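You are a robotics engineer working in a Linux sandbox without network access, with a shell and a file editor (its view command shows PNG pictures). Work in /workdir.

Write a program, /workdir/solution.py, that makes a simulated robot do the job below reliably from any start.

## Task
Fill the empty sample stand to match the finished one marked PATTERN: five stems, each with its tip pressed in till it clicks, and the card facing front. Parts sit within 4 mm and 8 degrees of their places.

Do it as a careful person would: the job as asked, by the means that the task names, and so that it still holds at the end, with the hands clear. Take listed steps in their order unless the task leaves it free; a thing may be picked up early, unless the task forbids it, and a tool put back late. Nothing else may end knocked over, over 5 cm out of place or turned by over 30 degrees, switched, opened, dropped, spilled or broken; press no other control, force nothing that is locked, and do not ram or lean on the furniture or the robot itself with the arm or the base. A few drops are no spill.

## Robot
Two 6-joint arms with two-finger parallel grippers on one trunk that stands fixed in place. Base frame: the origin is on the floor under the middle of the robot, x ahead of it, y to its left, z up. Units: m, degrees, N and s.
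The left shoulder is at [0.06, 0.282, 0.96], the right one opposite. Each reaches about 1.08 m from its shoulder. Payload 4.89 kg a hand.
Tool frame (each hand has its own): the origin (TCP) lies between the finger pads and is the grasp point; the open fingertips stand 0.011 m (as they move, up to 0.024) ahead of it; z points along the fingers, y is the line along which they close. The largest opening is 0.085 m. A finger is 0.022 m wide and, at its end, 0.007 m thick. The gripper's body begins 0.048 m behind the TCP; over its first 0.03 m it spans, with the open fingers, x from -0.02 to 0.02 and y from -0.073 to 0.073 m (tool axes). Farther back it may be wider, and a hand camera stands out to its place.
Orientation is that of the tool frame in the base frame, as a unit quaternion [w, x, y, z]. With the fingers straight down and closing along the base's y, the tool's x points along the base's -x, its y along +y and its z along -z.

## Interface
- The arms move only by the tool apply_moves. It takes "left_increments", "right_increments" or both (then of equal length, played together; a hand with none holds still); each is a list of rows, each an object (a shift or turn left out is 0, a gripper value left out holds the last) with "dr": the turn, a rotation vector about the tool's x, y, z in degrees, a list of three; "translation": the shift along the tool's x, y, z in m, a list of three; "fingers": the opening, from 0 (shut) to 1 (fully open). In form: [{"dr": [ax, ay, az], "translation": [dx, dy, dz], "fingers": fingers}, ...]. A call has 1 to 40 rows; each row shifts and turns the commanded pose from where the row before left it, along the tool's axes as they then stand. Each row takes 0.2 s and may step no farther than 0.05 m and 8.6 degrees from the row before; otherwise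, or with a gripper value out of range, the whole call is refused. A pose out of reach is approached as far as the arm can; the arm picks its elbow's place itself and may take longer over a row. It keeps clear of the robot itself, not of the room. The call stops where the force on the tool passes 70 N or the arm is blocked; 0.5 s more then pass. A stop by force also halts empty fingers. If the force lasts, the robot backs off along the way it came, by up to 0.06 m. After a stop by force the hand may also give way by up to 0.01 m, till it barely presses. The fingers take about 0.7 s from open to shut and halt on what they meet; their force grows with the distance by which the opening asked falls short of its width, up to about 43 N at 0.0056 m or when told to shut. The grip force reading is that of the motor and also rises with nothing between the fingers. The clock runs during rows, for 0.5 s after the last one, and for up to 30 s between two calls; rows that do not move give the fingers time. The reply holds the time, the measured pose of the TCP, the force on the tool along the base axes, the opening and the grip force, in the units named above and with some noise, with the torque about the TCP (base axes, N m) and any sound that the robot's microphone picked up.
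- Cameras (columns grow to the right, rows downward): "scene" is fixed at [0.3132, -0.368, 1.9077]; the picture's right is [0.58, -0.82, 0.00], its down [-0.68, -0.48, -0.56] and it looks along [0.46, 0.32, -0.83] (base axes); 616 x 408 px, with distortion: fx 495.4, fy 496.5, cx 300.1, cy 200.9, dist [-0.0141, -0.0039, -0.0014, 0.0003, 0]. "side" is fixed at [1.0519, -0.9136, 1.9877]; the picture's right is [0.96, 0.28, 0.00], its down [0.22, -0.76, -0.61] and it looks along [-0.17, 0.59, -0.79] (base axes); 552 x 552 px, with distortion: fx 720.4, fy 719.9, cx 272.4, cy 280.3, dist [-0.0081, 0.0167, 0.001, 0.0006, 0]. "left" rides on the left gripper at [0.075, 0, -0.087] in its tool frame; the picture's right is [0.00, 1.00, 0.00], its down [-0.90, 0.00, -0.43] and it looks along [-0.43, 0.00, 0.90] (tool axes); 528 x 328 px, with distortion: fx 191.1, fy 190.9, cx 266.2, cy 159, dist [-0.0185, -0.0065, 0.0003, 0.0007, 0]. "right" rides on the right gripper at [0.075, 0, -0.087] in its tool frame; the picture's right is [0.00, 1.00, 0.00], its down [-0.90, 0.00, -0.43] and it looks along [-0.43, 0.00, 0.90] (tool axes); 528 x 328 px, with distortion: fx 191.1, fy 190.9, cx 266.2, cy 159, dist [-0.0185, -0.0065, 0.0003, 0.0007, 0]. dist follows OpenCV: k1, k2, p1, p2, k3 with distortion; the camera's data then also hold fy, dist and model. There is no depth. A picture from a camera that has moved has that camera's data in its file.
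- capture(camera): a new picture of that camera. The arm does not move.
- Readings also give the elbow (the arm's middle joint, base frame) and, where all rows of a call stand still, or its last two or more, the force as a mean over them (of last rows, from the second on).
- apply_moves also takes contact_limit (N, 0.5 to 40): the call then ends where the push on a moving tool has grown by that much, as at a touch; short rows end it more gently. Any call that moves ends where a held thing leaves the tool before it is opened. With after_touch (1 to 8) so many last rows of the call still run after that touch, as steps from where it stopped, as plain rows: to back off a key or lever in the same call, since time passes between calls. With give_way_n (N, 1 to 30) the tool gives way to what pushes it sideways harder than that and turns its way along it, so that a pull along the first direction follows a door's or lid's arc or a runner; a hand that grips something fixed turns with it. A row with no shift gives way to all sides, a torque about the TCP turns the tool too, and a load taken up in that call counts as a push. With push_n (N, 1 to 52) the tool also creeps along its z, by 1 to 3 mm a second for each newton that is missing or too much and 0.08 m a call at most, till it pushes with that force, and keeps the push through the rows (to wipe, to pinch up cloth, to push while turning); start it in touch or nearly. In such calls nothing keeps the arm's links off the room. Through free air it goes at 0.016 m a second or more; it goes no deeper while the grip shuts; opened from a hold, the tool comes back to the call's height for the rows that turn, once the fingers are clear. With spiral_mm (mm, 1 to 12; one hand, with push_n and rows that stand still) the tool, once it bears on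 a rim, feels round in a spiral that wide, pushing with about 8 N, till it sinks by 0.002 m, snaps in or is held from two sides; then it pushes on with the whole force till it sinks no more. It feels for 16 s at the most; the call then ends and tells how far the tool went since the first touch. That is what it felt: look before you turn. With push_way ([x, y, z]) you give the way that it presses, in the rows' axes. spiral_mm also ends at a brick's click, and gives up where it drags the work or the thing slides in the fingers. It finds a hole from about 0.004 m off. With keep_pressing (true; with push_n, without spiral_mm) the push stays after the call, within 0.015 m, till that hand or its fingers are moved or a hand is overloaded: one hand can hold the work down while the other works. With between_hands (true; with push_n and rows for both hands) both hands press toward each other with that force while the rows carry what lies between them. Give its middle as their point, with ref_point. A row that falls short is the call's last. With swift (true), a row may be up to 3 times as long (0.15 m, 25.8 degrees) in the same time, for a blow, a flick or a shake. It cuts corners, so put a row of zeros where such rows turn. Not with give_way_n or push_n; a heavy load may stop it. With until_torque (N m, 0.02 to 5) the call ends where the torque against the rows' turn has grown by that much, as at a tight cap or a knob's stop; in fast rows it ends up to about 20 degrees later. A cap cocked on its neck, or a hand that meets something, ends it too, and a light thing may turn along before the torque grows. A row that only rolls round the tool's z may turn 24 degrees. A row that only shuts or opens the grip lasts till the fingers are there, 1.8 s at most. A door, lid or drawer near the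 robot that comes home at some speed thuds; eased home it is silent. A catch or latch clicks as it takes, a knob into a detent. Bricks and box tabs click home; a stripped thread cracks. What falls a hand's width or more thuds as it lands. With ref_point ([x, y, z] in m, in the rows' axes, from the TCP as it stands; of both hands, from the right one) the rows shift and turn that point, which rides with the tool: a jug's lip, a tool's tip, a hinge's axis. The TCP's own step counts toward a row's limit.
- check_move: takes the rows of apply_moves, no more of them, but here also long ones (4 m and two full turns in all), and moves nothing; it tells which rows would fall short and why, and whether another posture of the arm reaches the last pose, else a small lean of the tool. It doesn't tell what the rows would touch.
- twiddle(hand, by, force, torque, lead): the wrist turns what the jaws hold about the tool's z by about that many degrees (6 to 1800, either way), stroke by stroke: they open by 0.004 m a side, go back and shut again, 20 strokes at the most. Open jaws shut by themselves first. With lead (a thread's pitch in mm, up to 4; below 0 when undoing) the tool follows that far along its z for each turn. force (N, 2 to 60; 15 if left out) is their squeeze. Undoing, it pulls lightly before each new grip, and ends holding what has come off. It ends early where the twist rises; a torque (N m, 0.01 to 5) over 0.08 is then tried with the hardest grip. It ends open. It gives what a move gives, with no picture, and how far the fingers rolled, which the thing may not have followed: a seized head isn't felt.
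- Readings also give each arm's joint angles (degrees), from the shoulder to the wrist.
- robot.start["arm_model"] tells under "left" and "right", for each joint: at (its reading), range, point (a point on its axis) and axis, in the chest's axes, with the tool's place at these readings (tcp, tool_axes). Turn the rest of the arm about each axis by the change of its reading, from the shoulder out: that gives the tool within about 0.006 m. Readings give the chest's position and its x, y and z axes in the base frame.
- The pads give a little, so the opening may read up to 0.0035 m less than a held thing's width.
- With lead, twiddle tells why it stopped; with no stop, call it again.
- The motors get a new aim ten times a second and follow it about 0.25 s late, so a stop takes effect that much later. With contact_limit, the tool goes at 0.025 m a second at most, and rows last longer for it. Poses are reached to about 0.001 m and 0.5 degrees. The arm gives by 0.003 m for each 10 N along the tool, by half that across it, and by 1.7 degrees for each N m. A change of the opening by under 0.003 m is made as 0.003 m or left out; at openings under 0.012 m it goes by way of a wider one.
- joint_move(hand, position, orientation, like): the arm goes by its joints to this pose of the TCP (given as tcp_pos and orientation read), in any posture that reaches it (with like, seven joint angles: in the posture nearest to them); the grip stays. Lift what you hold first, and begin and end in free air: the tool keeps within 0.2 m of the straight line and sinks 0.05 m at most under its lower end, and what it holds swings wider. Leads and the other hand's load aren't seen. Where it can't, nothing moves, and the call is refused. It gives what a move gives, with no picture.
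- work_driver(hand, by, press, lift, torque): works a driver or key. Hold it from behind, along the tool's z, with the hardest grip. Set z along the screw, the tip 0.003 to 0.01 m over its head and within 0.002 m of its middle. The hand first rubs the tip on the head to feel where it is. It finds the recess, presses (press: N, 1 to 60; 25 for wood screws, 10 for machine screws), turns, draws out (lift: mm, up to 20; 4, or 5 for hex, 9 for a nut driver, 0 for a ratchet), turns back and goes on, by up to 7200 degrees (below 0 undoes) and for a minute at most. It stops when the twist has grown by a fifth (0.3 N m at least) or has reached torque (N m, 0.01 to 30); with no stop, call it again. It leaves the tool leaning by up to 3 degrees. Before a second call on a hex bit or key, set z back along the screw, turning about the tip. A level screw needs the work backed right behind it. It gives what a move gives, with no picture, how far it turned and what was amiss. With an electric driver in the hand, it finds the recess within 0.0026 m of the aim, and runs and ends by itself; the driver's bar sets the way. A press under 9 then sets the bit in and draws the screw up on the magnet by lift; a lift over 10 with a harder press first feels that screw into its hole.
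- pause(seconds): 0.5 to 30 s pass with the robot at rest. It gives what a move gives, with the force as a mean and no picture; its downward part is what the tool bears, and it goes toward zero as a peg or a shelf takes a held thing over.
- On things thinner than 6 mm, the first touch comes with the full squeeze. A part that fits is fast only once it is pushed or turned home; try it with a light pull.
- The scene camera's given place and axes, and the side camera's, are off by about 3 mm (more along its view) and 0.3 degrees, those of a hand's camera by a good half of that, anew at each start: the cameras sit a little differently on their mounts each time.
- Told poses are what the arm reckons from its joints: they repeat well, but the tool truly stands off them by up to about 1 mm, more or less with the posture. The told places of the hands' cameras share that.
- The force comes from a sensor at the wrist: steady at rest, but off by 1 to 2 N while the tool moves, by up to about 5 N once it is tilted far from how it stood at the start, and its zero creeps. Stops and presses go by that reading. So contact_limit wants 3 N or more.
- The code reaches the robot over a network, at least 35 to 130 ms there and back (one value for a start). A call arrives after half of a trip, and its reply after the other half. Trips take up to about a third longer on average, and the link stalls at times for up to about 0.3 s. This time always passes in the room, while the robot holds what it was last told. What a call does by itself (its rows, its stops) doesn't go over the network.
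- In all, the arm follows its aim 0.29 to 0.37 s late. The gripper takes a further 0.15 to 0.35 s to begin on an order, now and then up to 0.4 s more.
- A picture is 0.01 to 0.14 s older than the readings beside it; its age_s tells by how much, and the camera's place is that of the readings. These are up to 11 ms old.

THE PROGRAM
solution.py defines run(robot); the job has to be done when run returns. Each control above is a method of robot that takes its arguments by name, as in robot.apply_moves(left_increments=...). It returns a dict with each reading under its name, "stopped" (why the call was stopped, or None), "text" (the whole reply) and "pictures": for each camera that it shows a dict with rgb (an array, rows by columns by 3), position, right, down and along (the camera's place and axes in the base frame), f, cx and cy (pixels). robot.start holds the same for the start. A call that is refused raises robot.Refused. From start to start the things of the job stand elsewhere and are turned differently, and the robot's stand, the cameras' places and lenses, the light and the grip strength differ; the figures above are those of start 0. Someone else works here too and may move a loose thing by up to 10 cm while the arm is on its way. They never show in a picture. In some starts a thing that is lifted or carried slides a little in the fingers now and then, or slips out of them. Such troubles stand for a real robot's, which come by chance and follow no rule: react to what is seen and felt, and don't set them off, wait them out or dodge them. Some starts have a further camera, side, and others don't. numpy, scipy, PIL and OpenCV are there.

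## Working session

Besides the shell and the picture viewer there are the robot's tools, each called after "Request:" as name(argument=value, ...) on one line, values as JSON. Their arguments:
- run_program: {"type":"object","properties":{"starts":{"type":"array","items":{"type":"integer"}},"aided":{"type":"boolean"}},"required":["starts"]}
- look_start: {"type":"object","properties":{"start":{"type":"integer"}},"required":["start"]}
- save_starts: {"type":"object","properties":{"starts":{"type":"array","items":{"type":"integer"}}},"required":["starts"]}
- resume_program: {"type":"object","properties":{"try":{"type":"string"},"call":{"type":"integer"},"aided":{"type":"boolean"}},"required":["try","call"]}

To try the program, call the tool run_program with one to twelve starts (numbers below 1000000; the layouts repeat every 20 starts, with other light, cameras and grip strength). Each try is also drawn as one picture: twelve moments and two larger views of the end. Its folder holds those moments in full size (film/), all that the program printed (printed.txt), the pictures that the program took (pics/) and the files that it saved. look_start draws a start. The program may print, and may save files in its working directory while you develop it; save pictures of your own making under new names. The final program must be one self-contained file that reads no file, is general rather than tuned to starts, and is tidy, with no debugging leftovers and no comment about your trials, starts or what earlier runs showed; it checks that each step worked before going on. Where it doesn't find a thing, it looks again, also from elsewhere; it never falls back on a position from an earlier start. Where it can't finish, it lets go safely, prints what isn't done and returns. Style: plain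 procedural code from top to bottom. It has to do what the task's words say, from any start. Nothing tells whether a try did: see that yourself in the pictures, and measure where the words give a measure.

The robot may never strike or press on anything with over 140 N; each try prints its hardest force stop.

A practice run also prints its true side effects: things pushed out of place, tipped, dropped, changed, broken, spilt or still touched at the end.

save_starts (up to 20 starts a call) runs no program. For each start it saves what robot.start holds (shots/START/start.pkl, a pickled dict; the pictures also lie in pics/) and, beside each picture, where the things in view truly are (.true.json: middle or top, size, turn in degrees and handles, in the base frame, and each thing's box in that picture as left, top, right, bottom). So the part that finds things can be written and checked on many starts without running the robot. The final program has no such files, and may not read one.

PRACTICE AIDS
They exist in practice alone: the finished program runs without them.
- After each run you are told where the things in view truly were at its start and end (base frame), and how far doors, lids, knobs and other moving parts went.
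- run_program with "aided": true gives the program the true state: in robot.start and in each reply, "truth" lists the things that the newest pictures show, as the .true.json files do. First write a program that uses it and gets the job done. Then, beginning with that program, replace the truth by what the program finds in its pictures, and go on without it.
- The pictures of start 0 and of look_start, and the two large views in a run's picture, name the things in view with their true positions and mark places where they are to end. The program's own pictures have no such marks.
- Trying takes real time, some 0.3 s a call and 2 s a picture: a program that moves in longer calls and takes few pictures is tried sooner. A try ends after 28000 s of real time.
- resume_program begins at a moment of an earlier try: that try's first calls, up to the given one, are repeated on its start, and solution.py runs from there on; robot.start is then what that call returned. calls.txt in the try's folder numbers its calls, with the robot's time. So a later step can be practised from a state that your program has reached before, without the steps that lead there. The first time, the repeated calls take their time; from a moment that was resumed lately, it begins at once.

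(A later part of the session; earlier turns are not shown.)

```bash
cd /workdir && cat src/p2.py
```

```text
# ---------------------------------------------------------------- pictures

def picture(cell, hand, raw):
    """A hand camera's picture, with its hand's pose and with colours relative to the bench's."""
    place, mount = cell.mounts[hand]
    axes = np.array([raw["right"], raw["down"], raw["along"]], float)
    facing = axes.T @ mount
    pose = np.array(raw["position"], float) - facing @ place, facing
    pic = SimpleNamespace(hand=hand, raw=raw, axes=axes, pose=pose, image=raw["rgb"].astype(np.float32),
                          eye=carry(pose, place + cell.lens_shift[hand]))
    pic.mask = open_view(pic, finger_bodies(pose, opening(cell, hand)), 1)
    points = grid(np.arange(*cell.area[:2], 0.005), np.arange(*cell.area[2:], 0.005), [BENCH])
    pixels = project(pic, points[ground(cell, points) == BENCH])
    colours = sample(pic.image, pixels)[sample(pic.mask, pixels) > 0.99]
    if len(colours) > 200:
        ranked = colours[np.argsort(colours.sum(1))]
        cell.white[hand] = ranked[int(0.55 * len(ranked)):int(0.8 * len(ranked))].mean(0)
    pic.image /= cell.white[hand]
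    return pic


def take(cell, hand):
    return picture(cell, hand, cell.robot.capture(camera=hand)["pictures"][hand])


def pads(end, width, half=11, thick=8):
    return [block((-half, half), (s * width * 500, s * (width * 500 + thick)),
                  (end * 1000 - 37.5, end * 1000)) for s in (-1, 1)]


def finger_bodies(pose, width):
    """Convex bodies that cover the two fingers."""
    end, half = finger_end(width) * 1000, width * 500
    bodies = pads(end / 1000, width, 10.3)
    for s in (-1, 1):
        bodies.append(block((-11, 10), (s * (half + 7), s * (half + 15)), (end - 50, end - 12)))
        bodies.append(np.vstack([block((-17, 17), (s * (half + 4), s * (half + 23)), [end - 30]),
                                 block((-19, 14), (s * 3, s * 72), [-62])]))
    bodies.append(block((-20, 14), (-45, 45), (-62, -48)))
    return [carry(pose, body) for body in bodies]


def flatten(pic, points):
    seen = (points - pic.eye) @ pic.axes.T
    return seen[..., :2] / np.maximum(seen[..., 2:], 1e-3)


def project(pic, points):
    x, y = np.moveaxis(np.clip(flatten(pic, points), -2.5, 2.5), -1, 0)
    k1, k2, p1, p2, k3 = pic.raw["dist"]
    r2 = x * x + y * y
    gain = 1 + np.minimum(r2, 3) * (k1 + np.minimum(r2, 3) * (k2 + np.minimum(r2, 3) * k3))
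    return np.stack([pic.raw["f"] * (x * gain + 2 * p1 * x * y + p2 * (r2 + 2 * x * x)) + pic.raw["cx"],
                     pic.raw["fy"] * (y * gain + p1 * (r2 + 2 * y * y) + 2 * p2 * x * y) + pic.raw["cy"]],
                    -1)


def sample(image, pixels):
    """Bilinear look-up; zero outside the picture."""
    flat = np.asarray(pixels, np.float32).reshape(-1, 2)
    padded = np.pad(flat, ((0, -len(flat) % 1024 + 1024), (0, 0))).reshape(-1, 1024, 2)
    values = cv2.remap(image, padded[..., 0], padded[..., 1], cv2.INTER_LINEAR)
    return values.reshape(-1, *image.shape[2:])[:len(flat)].reshape(pixels.shape[:-1] + image.shape[2:])


def open_view(pic, bodies, margin=2):
    """Mask of the pixels that the bodies don't cover."""
    mask = np.ones(pic.image.shape[:2], np.uint8)
    for body in bodies:
        if ((body - pic.eye) @ pic.axes[2]).min() > 0.005:
            cv2.fillConvexPoly(mask, cv2.convexHull(np.round(project(pic, body)).astype(np.int32)), 0)
    size = np.ones((2 * margin + 1,) * 2, np.uint8)
    return cv2.erode(mask, size, borderValue=0).astype(np.float32)


def nearness(pic, points):
    """A weight that favours the pictures taken from close by."""
    return (0.3 / np.linalg.norm(points - pic.eye, axis=-1)) ** 4


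def likeness(colours, wanted, shade=0.35, tint=0.12):
    """1 where the colours are the wanted one, falling to 0; shading counts less than hue."""
    def split(c):
        level = np.mean(c, -1, keepdims=True)
        return np.log(level[..., 0] + 0.12), (c - level) / (level + 0.15)

    (level, hue), (level0, hue0) = split(colours), split(np.array(wanted))
    slack = tint + 0.25 * np.linalg.norm(hue0, axis=-1)
    return np.exp(-0.5 * ((level - level0) ** 2 / shade ** 2 + ((hue - hue0) ** 2).sum(-1) / slack ** 2))


# ---------------------------------------------------------------- fitting models to edges

def outline(pic, bodies, overlaps=False):
    """Points along the silhouettes of convex bodies, as weights on the bodies' stacked corners.

    Returns the two corner indices and the fraction for each point, and its normal in the picture.
    Points that another body covers are left out unless overlaps is set."""
    corners = np.vstack(bodies)
    flat = flatten(pic, corners) * pic.raw["f"]
    firsts = np.cumsum([0] + [len(body) for body in bodies])
    hulls = [a + cv2.convexHull(flat[a:b].astype(np.float32), returnPoints=False)[:, 0]
             for a, b in zip(firsts, firsts[1:])]
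    found = []
    for hull in hulls:
        after = np.roll(hull, -1)
        run = np.r_[0, np.cumsum(np.linalg.norm(flat[after] - flat[hull], axis=1))]
        count = int(np.clip(run[-1] / 1.5, 8, 300))
        along = (np.arange(count) + 0.5) * run[-1] / count
        i = np.clip(np.searchsorted(run, along) - 1, 0, len(hull) - 1)
        a, b, part = hull[i], after[i], (along - run[i]) / (run[i + 1] - run[i] + 1e-12)
        at = flat[a] + (flat[b] - flat[a]) * part[:, None]
        keep = np.ones(count, bool)
        for other in [] if overlaps else hulls:
            if other is not hull:
                edge = flat[np.roll(other, -1)] - flat[other]
                out = edge[:, ::-1] * [1, -1] / (np.linalg.norm(edge, axis=1, keepdims=True) + 1e-12)
                keep &= ((at[:, None] - flat[other]) * out).sum(-1).max(1) > 0.7
        found.append((a[keep], b[keep], part[keep]))
    a, b, part = (np.concatenate(column) for column in zip(*found))
    edge = flat[b] - flat[a]
    return a, b, part[:, None], edge[:, ::-1] * [1, -1] / (np.linalg.norm(edge, axis=1)[:, None] + 1e-12)


def edge_offsets(pic, pixels, normals, reach):
    """Distance in pixels along each normal to the strongest near edge, and its strength."""
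    steps = np.arange(-reach - 1, reach + 1.01, 0.5)
    line = pixels[:, None] + steps[:, None] * normals[:, None]
    tangent = (normals[:, ::-1] * [1, -1])[:, None]
    profile = sum(sample(pic.image, line + k * tangent) for k in (-0.8, 0, 0.8)) / 3
    slope = np.linalg.norm(profile[:, 2:] - profile[:, :-2], axis=-1)
    peak = (slope[:, 1:-1] >= slope[:, 2:]) & (slope[:, 1:-1] >= slope[:, :-2])
    best = np.argmax(peak * slope[:, 1:-1] * np.exp(-0.85 * (steps[2:-2] / reach) ** 2), 1)
    rows = np.arange(len(slope))
    before, at, after = (slope[rows, best + k] for k in range(3))
    finer = 0.25 * np.clip((before - after) / np.minimum(before - 2 * at + after, -1e-6), -1, 1)
    return steps[2:-2][best] + finer, at * peak[rows, best]


def fit(pics, model, guess, spread, reaches=(3, 2, 1.5, 1.5), contrast=0.1, overlaps=False):
    """Adjust the numbers of model(numbers, pic) -> bodies till the outlines lie on edges.

    Returns the numbers and the share of the visible outline that has an edge under it."""
    guess, spread = np.array(guess, float), np.array(spread, float)
    numbers = guess
    for reach in reaches:
        slopes, offsets, weights = [], [], []
        for pic in pics:
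            a, b, part, normals = outline(pic, model(numbers, pic), overlaps)
            pixels = []
            for trial in [numbers, *(numbers + np.diag(spread) / 100)]:
                corners = np.vstack(model(trial, pic))
                pixels.append(project(pic, corners[a] * (1 - part) + corners[b] * part))
            seen = sample(pic.mask, pixels[0]) > 0.99
            offset, strength = edge_offsets(pic, pixels[0], normals, reach)
            slopes.append(100 * ((np.array(pixels[1:]) - pixels[0]) * normals).sum(-1).T[seen])
            offsets.append(offset[seen])
            weights.append(np.minimum(strength[seen] / contrast, 1) ** 2)
        slopes, offsets, weights = np.vstack(slopes), np.concatenate(offsets), np.concatenate(weights)
        if len(offsets) < 8:
            return guess, 0.0
        step = np.zeros(len(guess))
        for scale in (reach, reach / 2, reach / 3, max(reach / 4, 0.4)):
            trust = weights / (1 + ((offsets - slopes @ step) / scale) ** 2) ** 2
            step = np.linalg.solve(slopes.T @ (slopes * trust[:, None]) + np.eye(len(guess)) / 2,
                                   slopes.T @ (trust * offsets) + (guess - numbers) / spread / 2)
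        numbers = numbers + step * spread
    return numbers, float(np.mean(weights * (abs(offsets - slopes @ step) < 0.7)))


def edge_scores(pics, bodies, shifts, contrast=0.1, overlaps=False):
    """For each shift of the bodies, how well their outlines meet edges (0 to 1)."""
    total, count = np.zeros(len(shifts)), np.zeros(len(shifts))
    corners = np.vstack(bodies)
    for pic in pics:
        a, b, part, normals = outline(pic, bodies, overlaps)
        pixels = project(pic, corners[a] * (1 - part) + corners[b] * part + shifts[:, None])
        smooth = cv2.GaussianBlur(pic.image, (0, 0), 0.7)
        step = sample(smooth, pixels + 0.7 * normals) - sample(smooth, pixels - 0.7 * normals)
        seen = sample(pic.mask, pixels) > 0.99
        total += (np.tanh(np.linalg.norm(step, axis=-1) / (2 * contrast)) * seen).sum(1)
        count += seen.sum(1)
    return total / np.maximum(count, 0.5 * count.max() + 10)


def calibrate(cell, hand, pics):
    """Find the camera's true place on the hand from the open fingers in its pictures."""
    bare = [SimpleNamespace(**{**vars(pic), "mask": open_view(pic, finger_bodies(pic.pose, FULL_OPENING)[2:], 1)})
            for pic in pics]
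    shape = pads(0.0099, FULL_OPENING, 9.7)
    steps = span(0.005, 0.001)
    shifts = grid(steps, steps, 2 * steps) @ cell.mounts[hand][1]
    scores = sum(edge_scores([pic], [carry(pic.pose, pad) for pad in shape], -shifts @ pic.pose[1].T, 0.25)
                 for pic in bare)
    shift, _ = fit(bare, lambda n, pic: [carry(pic.pose, pad - n) for pad in shape],
                   shifts[scores.argmax()], [0.003] * 3, contrast=0.2)
    cell.lens_shift[hand] = cell.lens_shift[hand] + shift
    for pic in pics:
        pic.eye = pic.eye + pic.pose[1] @ shift
```

```bash
cd /workdir && cat src/p3.py
```

```text
# ---------------------------------------------------------------- the things on the bench
# Colours are relative to the bench's top; sizes are in mm.

BLACK, YELLOW, MAROON, ROSE = (0.22, 0.22, 0.22), (1.0, 0.82, 0.25), (0.6, 0.28, 0.38), (0.85, 0.7, 0.75)
CREAM, GREY, WHITE = (1.09, 1.08, 0.98), (0.79, 0.8, 0.81), (0.85, 0.83, 0.77)
PINK, BLUE, GOLD, GREEN = (0.8, 0.47, 0.53), (0.22, 0.37, 0.58), (0.68, 0.52, 0.2), (0.26, 0.48, 0.3)
RED, BROWN, STEEL = (0.82, 0.2, 0.19), (0.62, 0.4, 0.25), (0.62, 0.62, 0.6)


def rod(grip, lie, *pieces):
    """A round part made of pieces (colour, (height, radius), ...), measured from its foot.

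    grip is the height at which it is held, lie the angle of its axis when it lies on its side."""
    rings = np.array([(h / 1000, np.interp(h, *np.transpose(profile)) / 1000, *colour)
                      for colour, *profile in pieces
                      for h in np.arange(profile[0][0] + 0.75, profile[-1][0], 1.5)])
    heights, radii = rings[:, 0], rings[:, 1]
    return SimpleNamespace(bodies=[lathe(*profile) for _, *profile in pieces], heights=heights, radii=radii,
                           colours=rings[:, 2:], length=pieces[-1][-1][0] / 1000, grip=grip / 1000, lie=lie,
                           rest=max(radii * np.sin(np.radians(lie)) - heights * np.cos(np.radians(lie))))


SHANK = (WHITE, (0, 1.0), (0.8, 1.5), (6, 1.5))
STEMS = {name + " stem": rod(44, 92, (colour, (0, 9), (19, 9)), (colour, (19, 3.2), (54, 3.2)))
         for name, colour in dict(pink=PINK, white=WHITE, blue=BLUE, gold=GOLD, green=GREEN).items()}
TIPS = {
    "lip brush": rod(16, 87, SHANK, ((0.67, 0.56, 0.29), (6, 3.5), (19, 3.7)),
                     (BROWN, (19, 3.7), (23, 4.5), (27, 4.2), (31, 2.8), (36, 0.4))),
    "mascara brush": rod(18, 94, SHANK, (BLACK, (6, 3), (11, 3)), (BLACK, (11, 5), (36, 3.2))),
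    "silicone tip": rod(14, 104, SHANK, (RED, (6, 3), (9, 5.2), (12, 6), (17, 5.7), (24, 3.4), (31, 0.5))),
    "flocked tip": rod(20, 91, SHANK,
                       ((0.92, 0.9, 0.85), (6, 3), (18, 4.8), (22, 4.8), (27, 3.8), (31, 2), (32, 0.8))),
    "steel ball tip": rod(20, 77, SHANK, (STEEL, (6, 3), (14, 3)),
                          (STEEL, *[(20 - 6 * np.cos(a), 6 * np.sin(a)) for a in np.linspace(0.1, 3.1, 12)])),
}
RODS = {**STEMS, **TIPS}

SOCKETS = block([-14], np.arange(2, -3, -1) * 42, [8])
STEM_HOLES = block([0], np.arange(2, -3, -1) * 46, [7])
TIP_HOLES = block([-35], np.arange(2, -3, -1) * 42, [8])
TIP_SEAT = 0.048 * UP
STAND_SLOT, BOARD_SLOT = np.array([0.022, 0, 0.019]), np.array([0.04, 0, 0.014])

CARD = block((-1, 1), (-95, 95), (0, 88))
PATTERN_ROW = np.vstack([block((-23, 23), (-93, 93), (20, 92)), block((-66, -40), (-42, 42), [0])])
BACKDROPS = {None: (0.93, 0.93, 0.93), "tip board": GREY, "stem board": CREAM, "stand": BLACK}
STAND_BOXES = [((-35, 35), (-110, 110), 19.5), ((14, 30), (-101.5, 101.5), 31)]
BOXES = {"pattern": STAND_BOXES, "stand": STAND_BOXES, "stem board": [((-25, 25), (-115, 115), 12)],
         "tip board": [((-55, 55), (-110, 110), 14), ((32, 48), (-101.5, 101.5), 30)]}


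def rim(x, y, z):
    """Points round the front and the ends of a rectangle."""
    return np.vstack([block([-x], span(y, 4), [z]), block(span(x, 4), (-y, y), [z])])


# Each look is a list of (colours, tint tolerance, weight, points of one height).
VIVID = [PINK, BLUE, GOLD, GREEN]
LOOKS = {
    "pattern": [([BLACK], 0.12, 1, block(span(28, 4), span(104, 4), [19])),
                ([YELLOW], 0.12, 2, block(span(8, 4) - 53, span(32, 4), [0])),
                ([BLACK], 0.12, -1, rim(45, 122, 10))],
    "stand": [([BLACK], 0.12, 1, block(span(32, 4), span(108, 4), [12])),
              ([BLACK], 0.12, -1, rim(46, 122, 0))],
    "tip board": [([MAROON], 0.03, 1, block(span(4, 4) + 40, span(92, 4), [93])),
                  ([MAROON], 0.03, -1, block(span(4, 4) + 40, (-110, -106, -102, 102, 106, 110), [93])),
                  ([ROSE], 0.015, 0.5, block([40], span(92, 4), [50])),
                  ([GREY], 0.02, 0.5, block(span(40, 4) - 10, span(104, 4), [14]))],
    "stem board": [([CREAM], 0.015, 1, block((-21, -17, 17, 21), span(112, 4), [12])),
                   ([CREAM], 0.015, -1, rim(36, 126, 6)),
                   (VIVID, 0.05, 1, block(span(4, 4), np.add.outer(span(92, 46), span(4, 4)).ravel(), [22])),
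                   (VIVID, 0.05, -1, block((-18, 0, 18), span(92, 46)[1:] - 23, [22]))],
}


# ---------------------------------------------------------------- finding the stands and boards

def best_spot(pics, look, taken, near, reach):
    """The spot whose colours best match a look, near a point and off the spots already taken."""
    xs, ys = near[0] + span(min(reach, 0.3) + 0.15, 0.004), near[1] + span(reach + 0.15, 0.004)
    maps = []
    for colours, tint, _, points in look:
        cells = grid(xs, ys, [BENCH + points[0, 2]]).reshape(len(xs), len(ys), 3)
        total, seen = 0.0, 1e-3
        for pic in pics:
            pixels = project(pic, cells)
            weight = (sample(pic.mask, pixels) > 0.99) * nearness(pic, cells)
            image = sample(cv2.GaussianBlur(pic.image, (0, 0), 0.7), pixels)
            total = total + weight * np.max([likeness(image, c, tint=tint) for c in colours], 0)
            seen = seen + weight
        maps.append(np.float32(total / seen))
    centres = grid(xs, ys, [0])
    free = (abs(centres[:, :2] - near[:2]) < [min(reach, 0.3), reach]).all(1)
    for spot in taken:
        free &= distance(centres, [prism(spot, (-55, 55), (-150, 150), 0)]) > 0
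    best = (-np.inf, None)
    for yaw in span(45, 3):
        score = 0
        for (_, _, weight, points), likely in zip(look, maps):
            kernel = np.zeros((81, 81), np.float32)
            cells = np.round(points @ turn(UP, yaw).T / 0.004).astype(int) + 40
            np.add.at(kernel, (cells[:, 0], cells[:, 1]), weight / len(points))
            score = score + cv2.filter2D(likely, -1, kernel, borderType=cv2.BORDER_CONSTANT).ravel() * free
        best = max(best, (score.max(), (*centres[score.argmax(), :2], yaw)))
    return np.array(best[1]), best[0]


def card_pose(name, spot):
    """The pose of a card that stands in the slot of that stand or board."""
    pose = on_bench(spot)
    return carry(pose, BOARD_SLOT if name == "tip board" else STAND_SLOT), pose[1]


def bodies_of(cell, name, spot):
    """The boxes that a stand or board is made of, and its card if it has one."""
    cards = [carry(card_pose(name, spot), CARD)] if name in ("pattern", cell.card_in) else []
    return [carry(on_bench(spot), block(x, y, (0, top))) for x, y, top in BOXES[name]] + cards


def fit_spot(cell, pics, name, guess, reach=0.008):
    """Fit a stand or board to the edges near a guess.  Returns its spot and the fit's support."""
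    shifts = grid(span(reach, 0.001), span(reach, 0.001), [0])
    yaws = span(4, 1)
    scores = [edge_scores(pics, bodies_of(cell, name, guess + [0, 0, yaw]), shifts) for yaw in yaws]
    i, j = np.unravel_index(np.argmax(scores), np.shape(scores))
    return fit(pics, lambda spot, _: bodies_of(cell, name, spot), guess + shifts[j] + [0, 0, yaws[i]],
               (0.002, 0.002, 1.5), reaches=(2, 1.5, 1.5))


# ---------------------------------------------------------------- finding stems and tips

def rod_bodies(name, foot, axis):
    return [carry((foot, turn(swing(UP, axis))), body) for body in RODS[name].bodies]


def match(pics, name, feet, axes, backdrop=None):
    """How well a stem or tip shows at each of the places: its own colours, standing out all round.

    backdrop is the colour of the ground that it lies on, where that is known."""
    part, axes = RODS[name], np.broadcast_to(axes, feet.shape)[:, None]
    heights, radii = np.r_[part.heights, -0.003, part.length + 0.003], np.r_[part.radii, 0.003, 0.003]
    centres = feet[:, None] + heights[:, None] * axes
    total, weights = np.zeros((2, len(feet), len(part.radii)))
    for pic in pics:
        if not sample(pic.mask, project(pic, centres[::5, ::4])).any():
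            continue
        sideways = np.cross(axes, centres - pic.eye)
        far, wide = np.linalg.norm(centres - pic.eye, axis=-1), np.linalg.norm(sideways, axis=-1) + 1e-9
        middle = project(pic, centres)
        across = project(pic, centres + sideways * (radii / wide)[..., None]) - middle
        beyond = across * (1 + 1.8 / (np.linalg.norm(across, axis=-1, keepdims=True) + 1e-9))
        inside = sample(pic.image, np.array([middle + 0.45 * across, middle - 0.45 * across]))
        outside = sample(pic.image, np.array([middle + beyond, middle - beyond]))
        ridge = np.sqrt(np.maximum(((outside - inside).prod(0)).sum(-1), 0))[:, :-2]
        body, ends = inside.mean(0)[:, :-2], inside.mean(0)[:, -2:]
        shown = likeness(body, part.colours, tint=0.07) * np.tanh(ridge / 0.15)
        apart = np.linalg.norm(ends - np.average(body, 1, part.radii)[:, None], axis=-1).mean(1)
        shown *= 0.5 + 0.5 * np.minimum(apart / (ridge.mean(1) + 0.02), 1)[:, None]
        if backdrop:
            ring = np.array([middle + 3 * beyond - 2 * across, middle - 3 * beyond + 2 * across])
            odd = sample(pic.mask, ring) * (1 - likeness(sample(pic.image, ring), backdrop, 0.3, 0.08))
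            shown *= (1 - odd.mean((0, 2)))[:, None] ** 2
        seen = sample(pic.mask, np.array([middle + beyond, middle, middle - beyond])).min(0) > 0.99
        weight = (seen * (wide / far) ** 2 * (0.25 / far) ** 3)[:, :-2]
        total, weights = total + shown * weight, weights + weight
    covered = np.minimum(weights / 0.15, 1) * np.sqrt(part.radii)
    return (covered * total / (weights + 1e-9)).sum(1) / np.maximum(covered.sum(1), 0.75 * np.sqrt(part.radii).sum())


def best_match(pics, name, feet, axes, backdrop=None):
    scores = match(pics, name, feet, axes, backdrop)
    best = scores.argmax()
    return SimpleNamespace(foot=feet[best], axis=np.broadcast_to(axes, feet.shape)[best], score=scores[best])


def standing_near(pics, name, foot, reach=0.003, backdrop=None):
    steps = span(reach, 0.0015)
    return best_match(pics, name, foot + grid(steps, steps, [0]), UP, backdrop)


def lying(name, middles, headings):
    """Feet and axes of a part that lies with its middle over these points of the ground."""
    part, lie, angles = RODS[name], np.radians(RODS[name].lie), np.radians(headings)
    axes = np.stack([np.cos(angles) * np.sin(lie), np.sin(angles) * np.sin(lie), 0 * angles + np.cos(lie)], -1)
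    return middles + part.rest * UP - axes * [1, 1, 0] * part.length / 2, axes


def lying_near(pics, name, middle, backdrop):
    """The best place for a lying part round a point, searched coarsely and then finely."""
    length, facing = RODS[name].length, 0.0
    for along, step, across, turns in ((0.3 * length, 0.005, 0.003, span(180, 15)), (0.004, 0.002, 0.003, span(12, 6))):
        a, b, angles = grid(span(along, step), span(across, step / 2), facing + turns).T
        offsets = (a + 1j * b) * np.exp(1j * np.radians(angles))
        middles = middle + np.stack([offsets.real, offsets.imag, 0 * a], -1)
        found = best_match(pics, name, *lying(name, middles, angles), backdrop)
        facing = bearing(found.axis)
        middle = np.r_[(found.foot + found.axis * length / 2)[:2], middle[2]]
    return found


def ground(cell, points):
    """Height of the bench, board or stand under each point."""
    levels = np.full(len(points), BENCH)
    for name, spot in cell.spots.items():
        inside = distance(points * [1, 1, 0], [prism(spot, *BOXES[name][0])]) < 0
        levels[inside] = BENCH + BOXES[name][0][2] / 1000
    return levels


def specks(cell, pics, level, count):
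    """The points of the ground at that height where something small stands out most."""
    xs, ys = np.arange(*cell.area[:2], 0.0015), np.arange(*cell.area[2:], 0.0015)
    points = grid(xs, ys, [level])
    cells = points.reshape(len(xs), len(ys), 3) + 0.005 * UP
    total, weights = 0.0, 0.3
    for pic in pics:
        plain = cv2.medianBlur(np.uint8(np.clip(pic.image * 160, 0, 255)), 21) / np.float32(160)
        odd = np.linalg.norm(cv2.GaussianBlur(pic.image, (0, 0), 0.8) - plain, axis=-1)
        pixels = project(pic, cells)
        weight = (sample(pic.mask, pixels) > 0.99) * nearness(pic, cells)
        total, weights = total + weight * np.sqrt(sample(odd, pixels)), weights + weight
    strength = cv2.GaussianBlur(np.float32(total / weights), (0, 0), 2.5)
    peaks = np.flatnonzero(strength == cv2.dilate(strength, np.ones((13, 13))))
    peaks = peaks[ground(cell, points[peaks]) == level]
    return points[peaks[np.argsort(-strength.ravel()[peaks])[:count]]]


def assign(pics, names, feet):
    """Give each of the parts its own one of the places where they may stand."""
    table = [[standing_near(pics, name, foot) for foot in feet] for name in names]
    rows, columns = linear_sum_assignment([[-found.score for found in row] for row in table])
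    return {list(names)[i]: (j, table[i][j]) for i, j in zip(rows, columns)}


def screened(pics, bodies):
    """The pictures with whatever these bodies cover left out."""
    return [SimpleNamespace(**{**vars(pic), "mask": pic.mask * open_view(pic, bodies)}) for pic in pics]


def holes(cell, name, points):
    return carry(on_bench(cell.spots[name]), points)


def find_standing(cell, pics):
    sockets = holes(cell, "stand", SOCKETS)
    places = {**assign(pics, STEMS, [*holes(cell, "stem board", STEM_HOLES), *sockets]),
              **assign(pics, TIPS, [*holes(cell, "tip board", TIP_HOLES), *(sockets + TIP_SEAT)])}
    return {name: found for name, (_, found) in places.items()}


def ground_views(cell, pics, support, skip):
    """The pictures with only the bench (support None) or the top of a board left in."""
    covers = [body for name, found in cell.parts.items() if name != skip
              for body in rod_bodies(name, found.foot, found.axis)]
    covers += [body for name, spot in cell.spots.items() for body in bodies_of(cell, name, spot)[name == support:]]
    views = screened(pics, covers + [carry(on_bench(cell.spots["pattern"]), PATTERN_ROW)])
    if support:
        x, y, top = BOXES[support][0]
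        tiles = [carry(on_bench(cell.spots[support]), block(x, y, [top]))]
    else:
        tiles = [grid(cell.area[:2], (y, y + 0.051), [BENCH]) for y in np.arange(*cell.area[2:], 0.05)]
    for view in views:
        view.mask *= cv2.erode(1 - open_view(view, tiles, 0), np.ones((3, 3)))
    return views


def measure_area(cell, pics):
    """Find the strip of bare bench between the front edge and the fixtures at the back."""
    front, back, right, left = cell.area
    cell.area = front - 0.06, back + 0.06, right, left
    xs, ys = np.arange(*cell.area[:2], 0.002), np.arange(right + 0.15, left - 0.1, 0.004)
    cells = grid(xs, ys, [BENCH]).reshape(len(xs), len(ys), 3)
    total, weights = 0.0, 1e-3
    for view in ground_views(cell, pics, None, None):
        pixels = project(view, cells)
        weight = (sample(view.mask, pixels) > 0.99) * nearness(view, cells)
        total = total + weight * likeness(sample(view.image, pixels), BACKDROPS[None], 0.2, 0.05)
        weights = weights + weight
    bare = xs[total.sum(1) / weights.sum(1) > 0.65]
    cell.area = (bare[0], bare[-1], right, left) if len(bare) > 100 else (front, back, right, left)


def loose_near(views, name, point, support):
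    """The best match of a part that lies near a point, or of a stem that stands there."""
    found = [lying_near(views, name, point, BACKDROPS[support])]
    if name in STEMS:
        found.append(standing_near(views, name, point, 0.009, BACKDROPS[support]))
    return max(found, key=lambda place: place.score)


def loose_candidates(cell, pics, names):
    """Places (score, name, point, support) where the parts may lie, the likeliest first."""
    candidates = []
    for support in BACKDROPS:
        views = ground_views(cell, pics, support, None)
        level = BENCH + BOXES[support][0][2] / 1000 if support else BENCH
        for point in specks(cell, views, level, 4 if support else 30):
            near = sorted(views, key=lambda view: -nearness(view, point) * sample(view.mask, project(view, point)))
            for name in names:
                found = loose_near(near[:3], name, point, support)
                middle = np.r_[(found.foot + found.axis * RODS[name].length / 2)[:2], level]
                candidates.append((found.score, name, middle, support))
    return sorted(candidates, key=lambda candidate: -candidate[0])
```

```bash
cd /workdir && cat src/c2.py; echo ------; cat src/dev.py; echo ------; cat dv.py; echo -----; cat t8.py; echo -----; cat t6.py; echo ----; cat dump.py
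```

```text
def run(robot):
    cell=SimpleNamespace(robot=robot,reading=robot.start,aim={},mounts={},lens_shift={},white={})
    for h in SIDE:
        pose=cell.aim[h]=measured(cell,h); raw=robot.start['pictures'][h]
        cell.mounts[h]=local(pose,raw['position']),np.array([raw['right'],raw['down'],raw['along']])@pose[1]
        cell.lens_shift[h]=np.zeros(3); cell.white[h]=np.float32([200]*3)
    pics=[]
    for h,ys in (('left',(0.08,0.3)),('right',(-0.16,-0.4))):
        for y in ys: travel(cell,h,(np.array([0.58,y,0.98]),tool(0,15))); pics.append(take(cell,h))
        calibrate(cell,h,pics[-2:])
    spots={}
    for n in LOOKS: spots[n],sc=best_spot(pics,LOOKS[n],spots.values()); print(n,spots[n],sc)
    x=spots['tip board'][0]+0.04
    for h,ys in (('left',(spots['stand'][1]+0.06,spots['pattern'][1]+0.02)),('right',(spots['tip board'][1]+0.09,spots['tip board'][1]-0.11))):
        for y in ys:
            for back,z,tilts in ((0.17,0.91,(25,)),(0.03,0.92,(0,10,20,30))):
                for t in tilts:
                    g=np.array([x-back,y,z]),tool(0,t)
                    if posture(h,shifted(g,0.03*UP)): break
                print(h,g[0],t)
                travel(cell,h,g); take(cell,h)
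        park(cell,h)
------

# ================= development wrapper
import pickle,time
class Rec:
    Refused=None
    def __init__(s,r):
        s.r=r; s.Refused=r.Refused; s.log=[]; s.truth={}; s.start=s.strip(r.start); s.log.append(('start',{},r.start))
    def strip(s,d):
        t=d.get('truth')
        if t:
            for x in (t.get('things') if isinstance(t,dict) else t): s.truth[x['name']]=x
        return {k:v for k,v in d.items() if k!='truth'}
    def __getattr__(s,n):
        def f(**k):
            try: d=getattr(s.r,n)(**k)
            except s.Refused as e:
                s.log.append((n,k,str(e))); raise
            s.log.append((n,k,d)); return s.strip(d)
        return f
_run=run
def run(robot):
    global REC
    REC=Rec(robot)
    try: _run(REC)
    finally: pickle.dump(REC.log,open('log.pkl','wb'))
------
import pickle,numpy as np,cv2,glob
from lib0 import sheet
import lib0
def sv(s):
    d=pickle.load(open(glob.glob(f'runs/*_start{s}/survey.pkl')[-1],'rb')); return d
def tru(s):
    st,th=lib0.load(s%20); 
    for f in glob.glob(f'runs/*_start{100+s%20}/survey.pkl'):
        d=pickle.load(open(f,'rb'))
        for t in [d['start']['truth']]+[p[4] for p in d['pics']]:
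            for x in (t.get('things') if isinstance(t,dict) else t) or []: th.setdefault(x['name'],x)
    return th
def src(*n): return ''.join(open(f'/workdir/src/{i}.py').read() for i in n)
def mkcell(G,d,cal=True):
    from types import SimpleNamespace
    cell=SimpleNamespace(area=(0.70,0.77,-0.45,0.45),spots={},card_in='tip board',reading=d['start'],mounts={},lens_shift={h:np.zeros(3) for h in G['SIDE']},white={h:np.float32([200]*3) for h in G['SIDE']})
    for h in G['SIDE']:
        pose=G['measured'](cell,h); raw=d['startpics'][h]
        cell.mounts[h]=G['local'](pose,raw['position']),np.array([raw['right'],raw['down'],raw['along']])@pose[1]
    pics=[]
    for k,(tag,h,raw,r,t) in enumerate(d['pics']):
        if k==4:
            for hh in G['SIDE']: G['calibrate'](cell,hh,[p for p in pics if p.hand==hh])
            for n in G['LOOKS']: cell.spots[n],sc=G['best_spot'](pics,G['LOOKS'][n],cell.spots.values(),(0.74,0),0.55)
            back=max(cell.spots['tip board'][0]+0.04,cell.spots['pattern'][0]+0.005)
            cell.area=(back-0.21,back+0.07,cell.spots['tip board'][1]-0.25,cell.spots['pattern'][1]+0.2)
        cell.reading=r; p=G['picture'](cell,h,raw); p.tag=tag; pics.append(p)
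    return cell,pics

def logs(s,run='*'):
    return pickle.load(open(sorted(glob.glob(f'runs/{run}_start{s}/log.pkl'))[-1],'rb'))
def things(d):
    t=d.get('truth') if isinstance(d,dict) else None
    return {x['name']:x for x in ((t.get('things') if isinstance(t,dict) else t) or [])} if t else {}
def survey_data(G,s):
    """cell, near pics, survey pics, truth"""
    if s<110:
        cell,p=mkcell(G,sv(s)); return cell,p[:4],p[4:],tru(s)
    L=logs(s,'015'); st=L[0][2]; r=st; T={}; P=[]
    for n,k,d in L:
        for a,b in things(d).items(): T.setdefault(a,b)
        if n=='capture': P.append(('near' if len(P)<4 else 'far',k['camera'],d['pictures'][k['camera']],r,None))
        else: r=d
    cell,p=mkcell(G,{'start':st,'startpics':st['pictures'],'pics':P}); return cell,p[:4],p[4:],T
TN={'pink stem':'pink sample stem','white stem':'white sample stem','blue stem':'blue sample stem','gold stem':'gold sample stem','green stem':'green sample stem','flocked tip':'large flocked tip','pattern':'pattern stand','stand':'empty sample stand','card':'header card'}
def draw(G,pic,bodies,im=None,col=(0,255,0),scale=3):
    if im is None: im=cv2.resize(pic.raw['rgb'],None,fx=scale,fy=scale,interpolation=cv2.INTER_CUBIC)
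    for b in bodies:
        if ((b-pic.eye)@pic.axes[2]).min()<0.005: continue
        q=(G['project'](pic,b)+0.5)*scale-0.5
        cv2.polylines(im,[cv2.convexHull(np.round(q*16).astype(np.int32))],True,col,1,cv2.LINE_AA,4)
    return im
def crop(G,pic,im,pt,r=40,scale=3):
    c=((G['project'](pic,np.array(pt,float))+0.5)*scale).astype(int); r*=scale
    c=np.clip(c,0,[im.shape[1],im.shape[0]])
    im=np.pad(im,((r,r),(r,r),(0,0))); return im[c[1]:c[1]+2*r,c[0]:c[0]+2*r]
-----
from dv import *
import time,sys
exec(src('p1','p2','p3'))
np.set_printoptions(precision=2,suppress=True,linewidth=200)
SP=pickle.load(open('v/spots.pkl','rb')); ims=[]; lab=[]
for s in map(int,sys.argv[1:]):
    cell,near,far,T=survey_data(globals(),s); cell.spots=SP[s]; t=time.time(); T={**tru(s),**T}
    S=find_standing(cell,far); out=[]; known={}
    err=lambda n,f: np.linalg.norm(f.foot+f.axis*RODS[n].length/2-T[TN.get(n,n)]['centre'])
    for n,f in S.items():
        if err(n,f)<0.008: known[n]=f
    cell.parts=known; measure_area(cell,far); print(np.round(cell.area[:2],3),end='')
    C=loose_candidates(cell,far,RODS); o2=[]
    e2=lambda n,p: np.linalg.norm((p-T[TN.get(n,n)]['centre'])[:2])
    for n in RODS:
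        L=[c for c in C if c[1]==n]; good=[c[0] for c in L if e2(n,c[2])<0.008]
        bad=[c for c in L if min(e2(m,c[2]) for m in RODS if m not in known)>0.025]
        o2.append('%s %s/%.2f'%(n[:2],'    ' if n in known else '%.2f'%max(good+[0]),bad[0][0]))
        m=bad[0][2]
        p=max(far,key=lambda p:(sample(p.mask,project(p,m[None]))[0]>0.99)/np.linalg.norm(p.eye-m))
        if bad[0][0]>0.25: ims.append(crop(globals(),p,draw(globals(),p,[m+block((-1,1),(-1,1),[0])]),m,25)); lab.append('%s %.2f %d'%(n[:2],bad[0][0],s))
    print(s,*o2,round(time.time()-t,1),sep='|')
sheet(ims[:48],12,'v/a%s.png'%sys.argv[1],1,lab)
-----
from dv import *
import time,sys
exec(src('p1','p2','p3'))
np.set_printoptions(precision=2,suppress=True,linewidth=200)
SP={}
for s in range(100,120):
    cell,near,far,T=survey_data(globals(),s); cell.card_in='tip board'; out=[]; t=time.time()
    for n in LOOKS:
        sp,sc0=best_spot(far,LOOKS[n],[v for k,v in cell.spots.items() if k!=n],cell.spots[n],0.13); sp0=sp
        pics=sorted(far,key=lambda p:np.linalg.norm(p.eye[:2]-sp[:2]+[0.08,0]))[:3]
        sp,sc=fit_spot(cell,pics,n,sp); cell.spots[n]=sp
        x=T.get(TN.get(n,n)) or tru(s)[TN.get(n,n)]
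        tt=np.r_[x['centre'][:2],x['yaw']+90]; tt[:2]+=0.015*(n=='pattern')*heading(tt[2])[:2]
        out.append('%s %s %.2f %.2f |'%(((sp0-tt)*[1000,1000,1]).round().astype(int),((sp-tt)*[1000,1000,1]).round().astype(int),sc0,sc))
    SP[s]=cell.spots
    print(s,*out,round(time.time()-t,1))
pickle.dump(SP,open('v/spots.pkl','wb'))
----
import json,pickle,glob
import numpy as np
for s in range(20):
    st=pickle.load(open(f'shots/{s}/start.pkl','rb'))
    th={}
    for f in glob.glob(f'shots/{s}/pics/*.true.json'):
        for x in json.load(open(f))['things']:
            th[(x['name'],tuple(x.get('centre',[])))]=x
    print('== start',s,'side' in st['pictures'],'scene',st['pictures']['scene']['position'],st['pictures']['scene']['f'],st['pictures']['scene']['rgb'].shape,'hand f',st['pictures']['left']['f'],st['pictures']['right']['f'])
    stems=sorted([(x['centre'][1],x['name'][:2]) for x in th.values() if 'sample stem' in x['name']])
    print('   stems',[n for _,n in stems])
    for k in sorted(th):
        x=th[k]
        if 'sample stem' in x['name'] or x['name']=='flocked tip': continue
        if 'size' not in x: print('   ',x); continue
        print('   %-10s'%x['name'][:10],*x['centre'],int(x['yaw']),x['tilt'],end=' |')
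    print()
```

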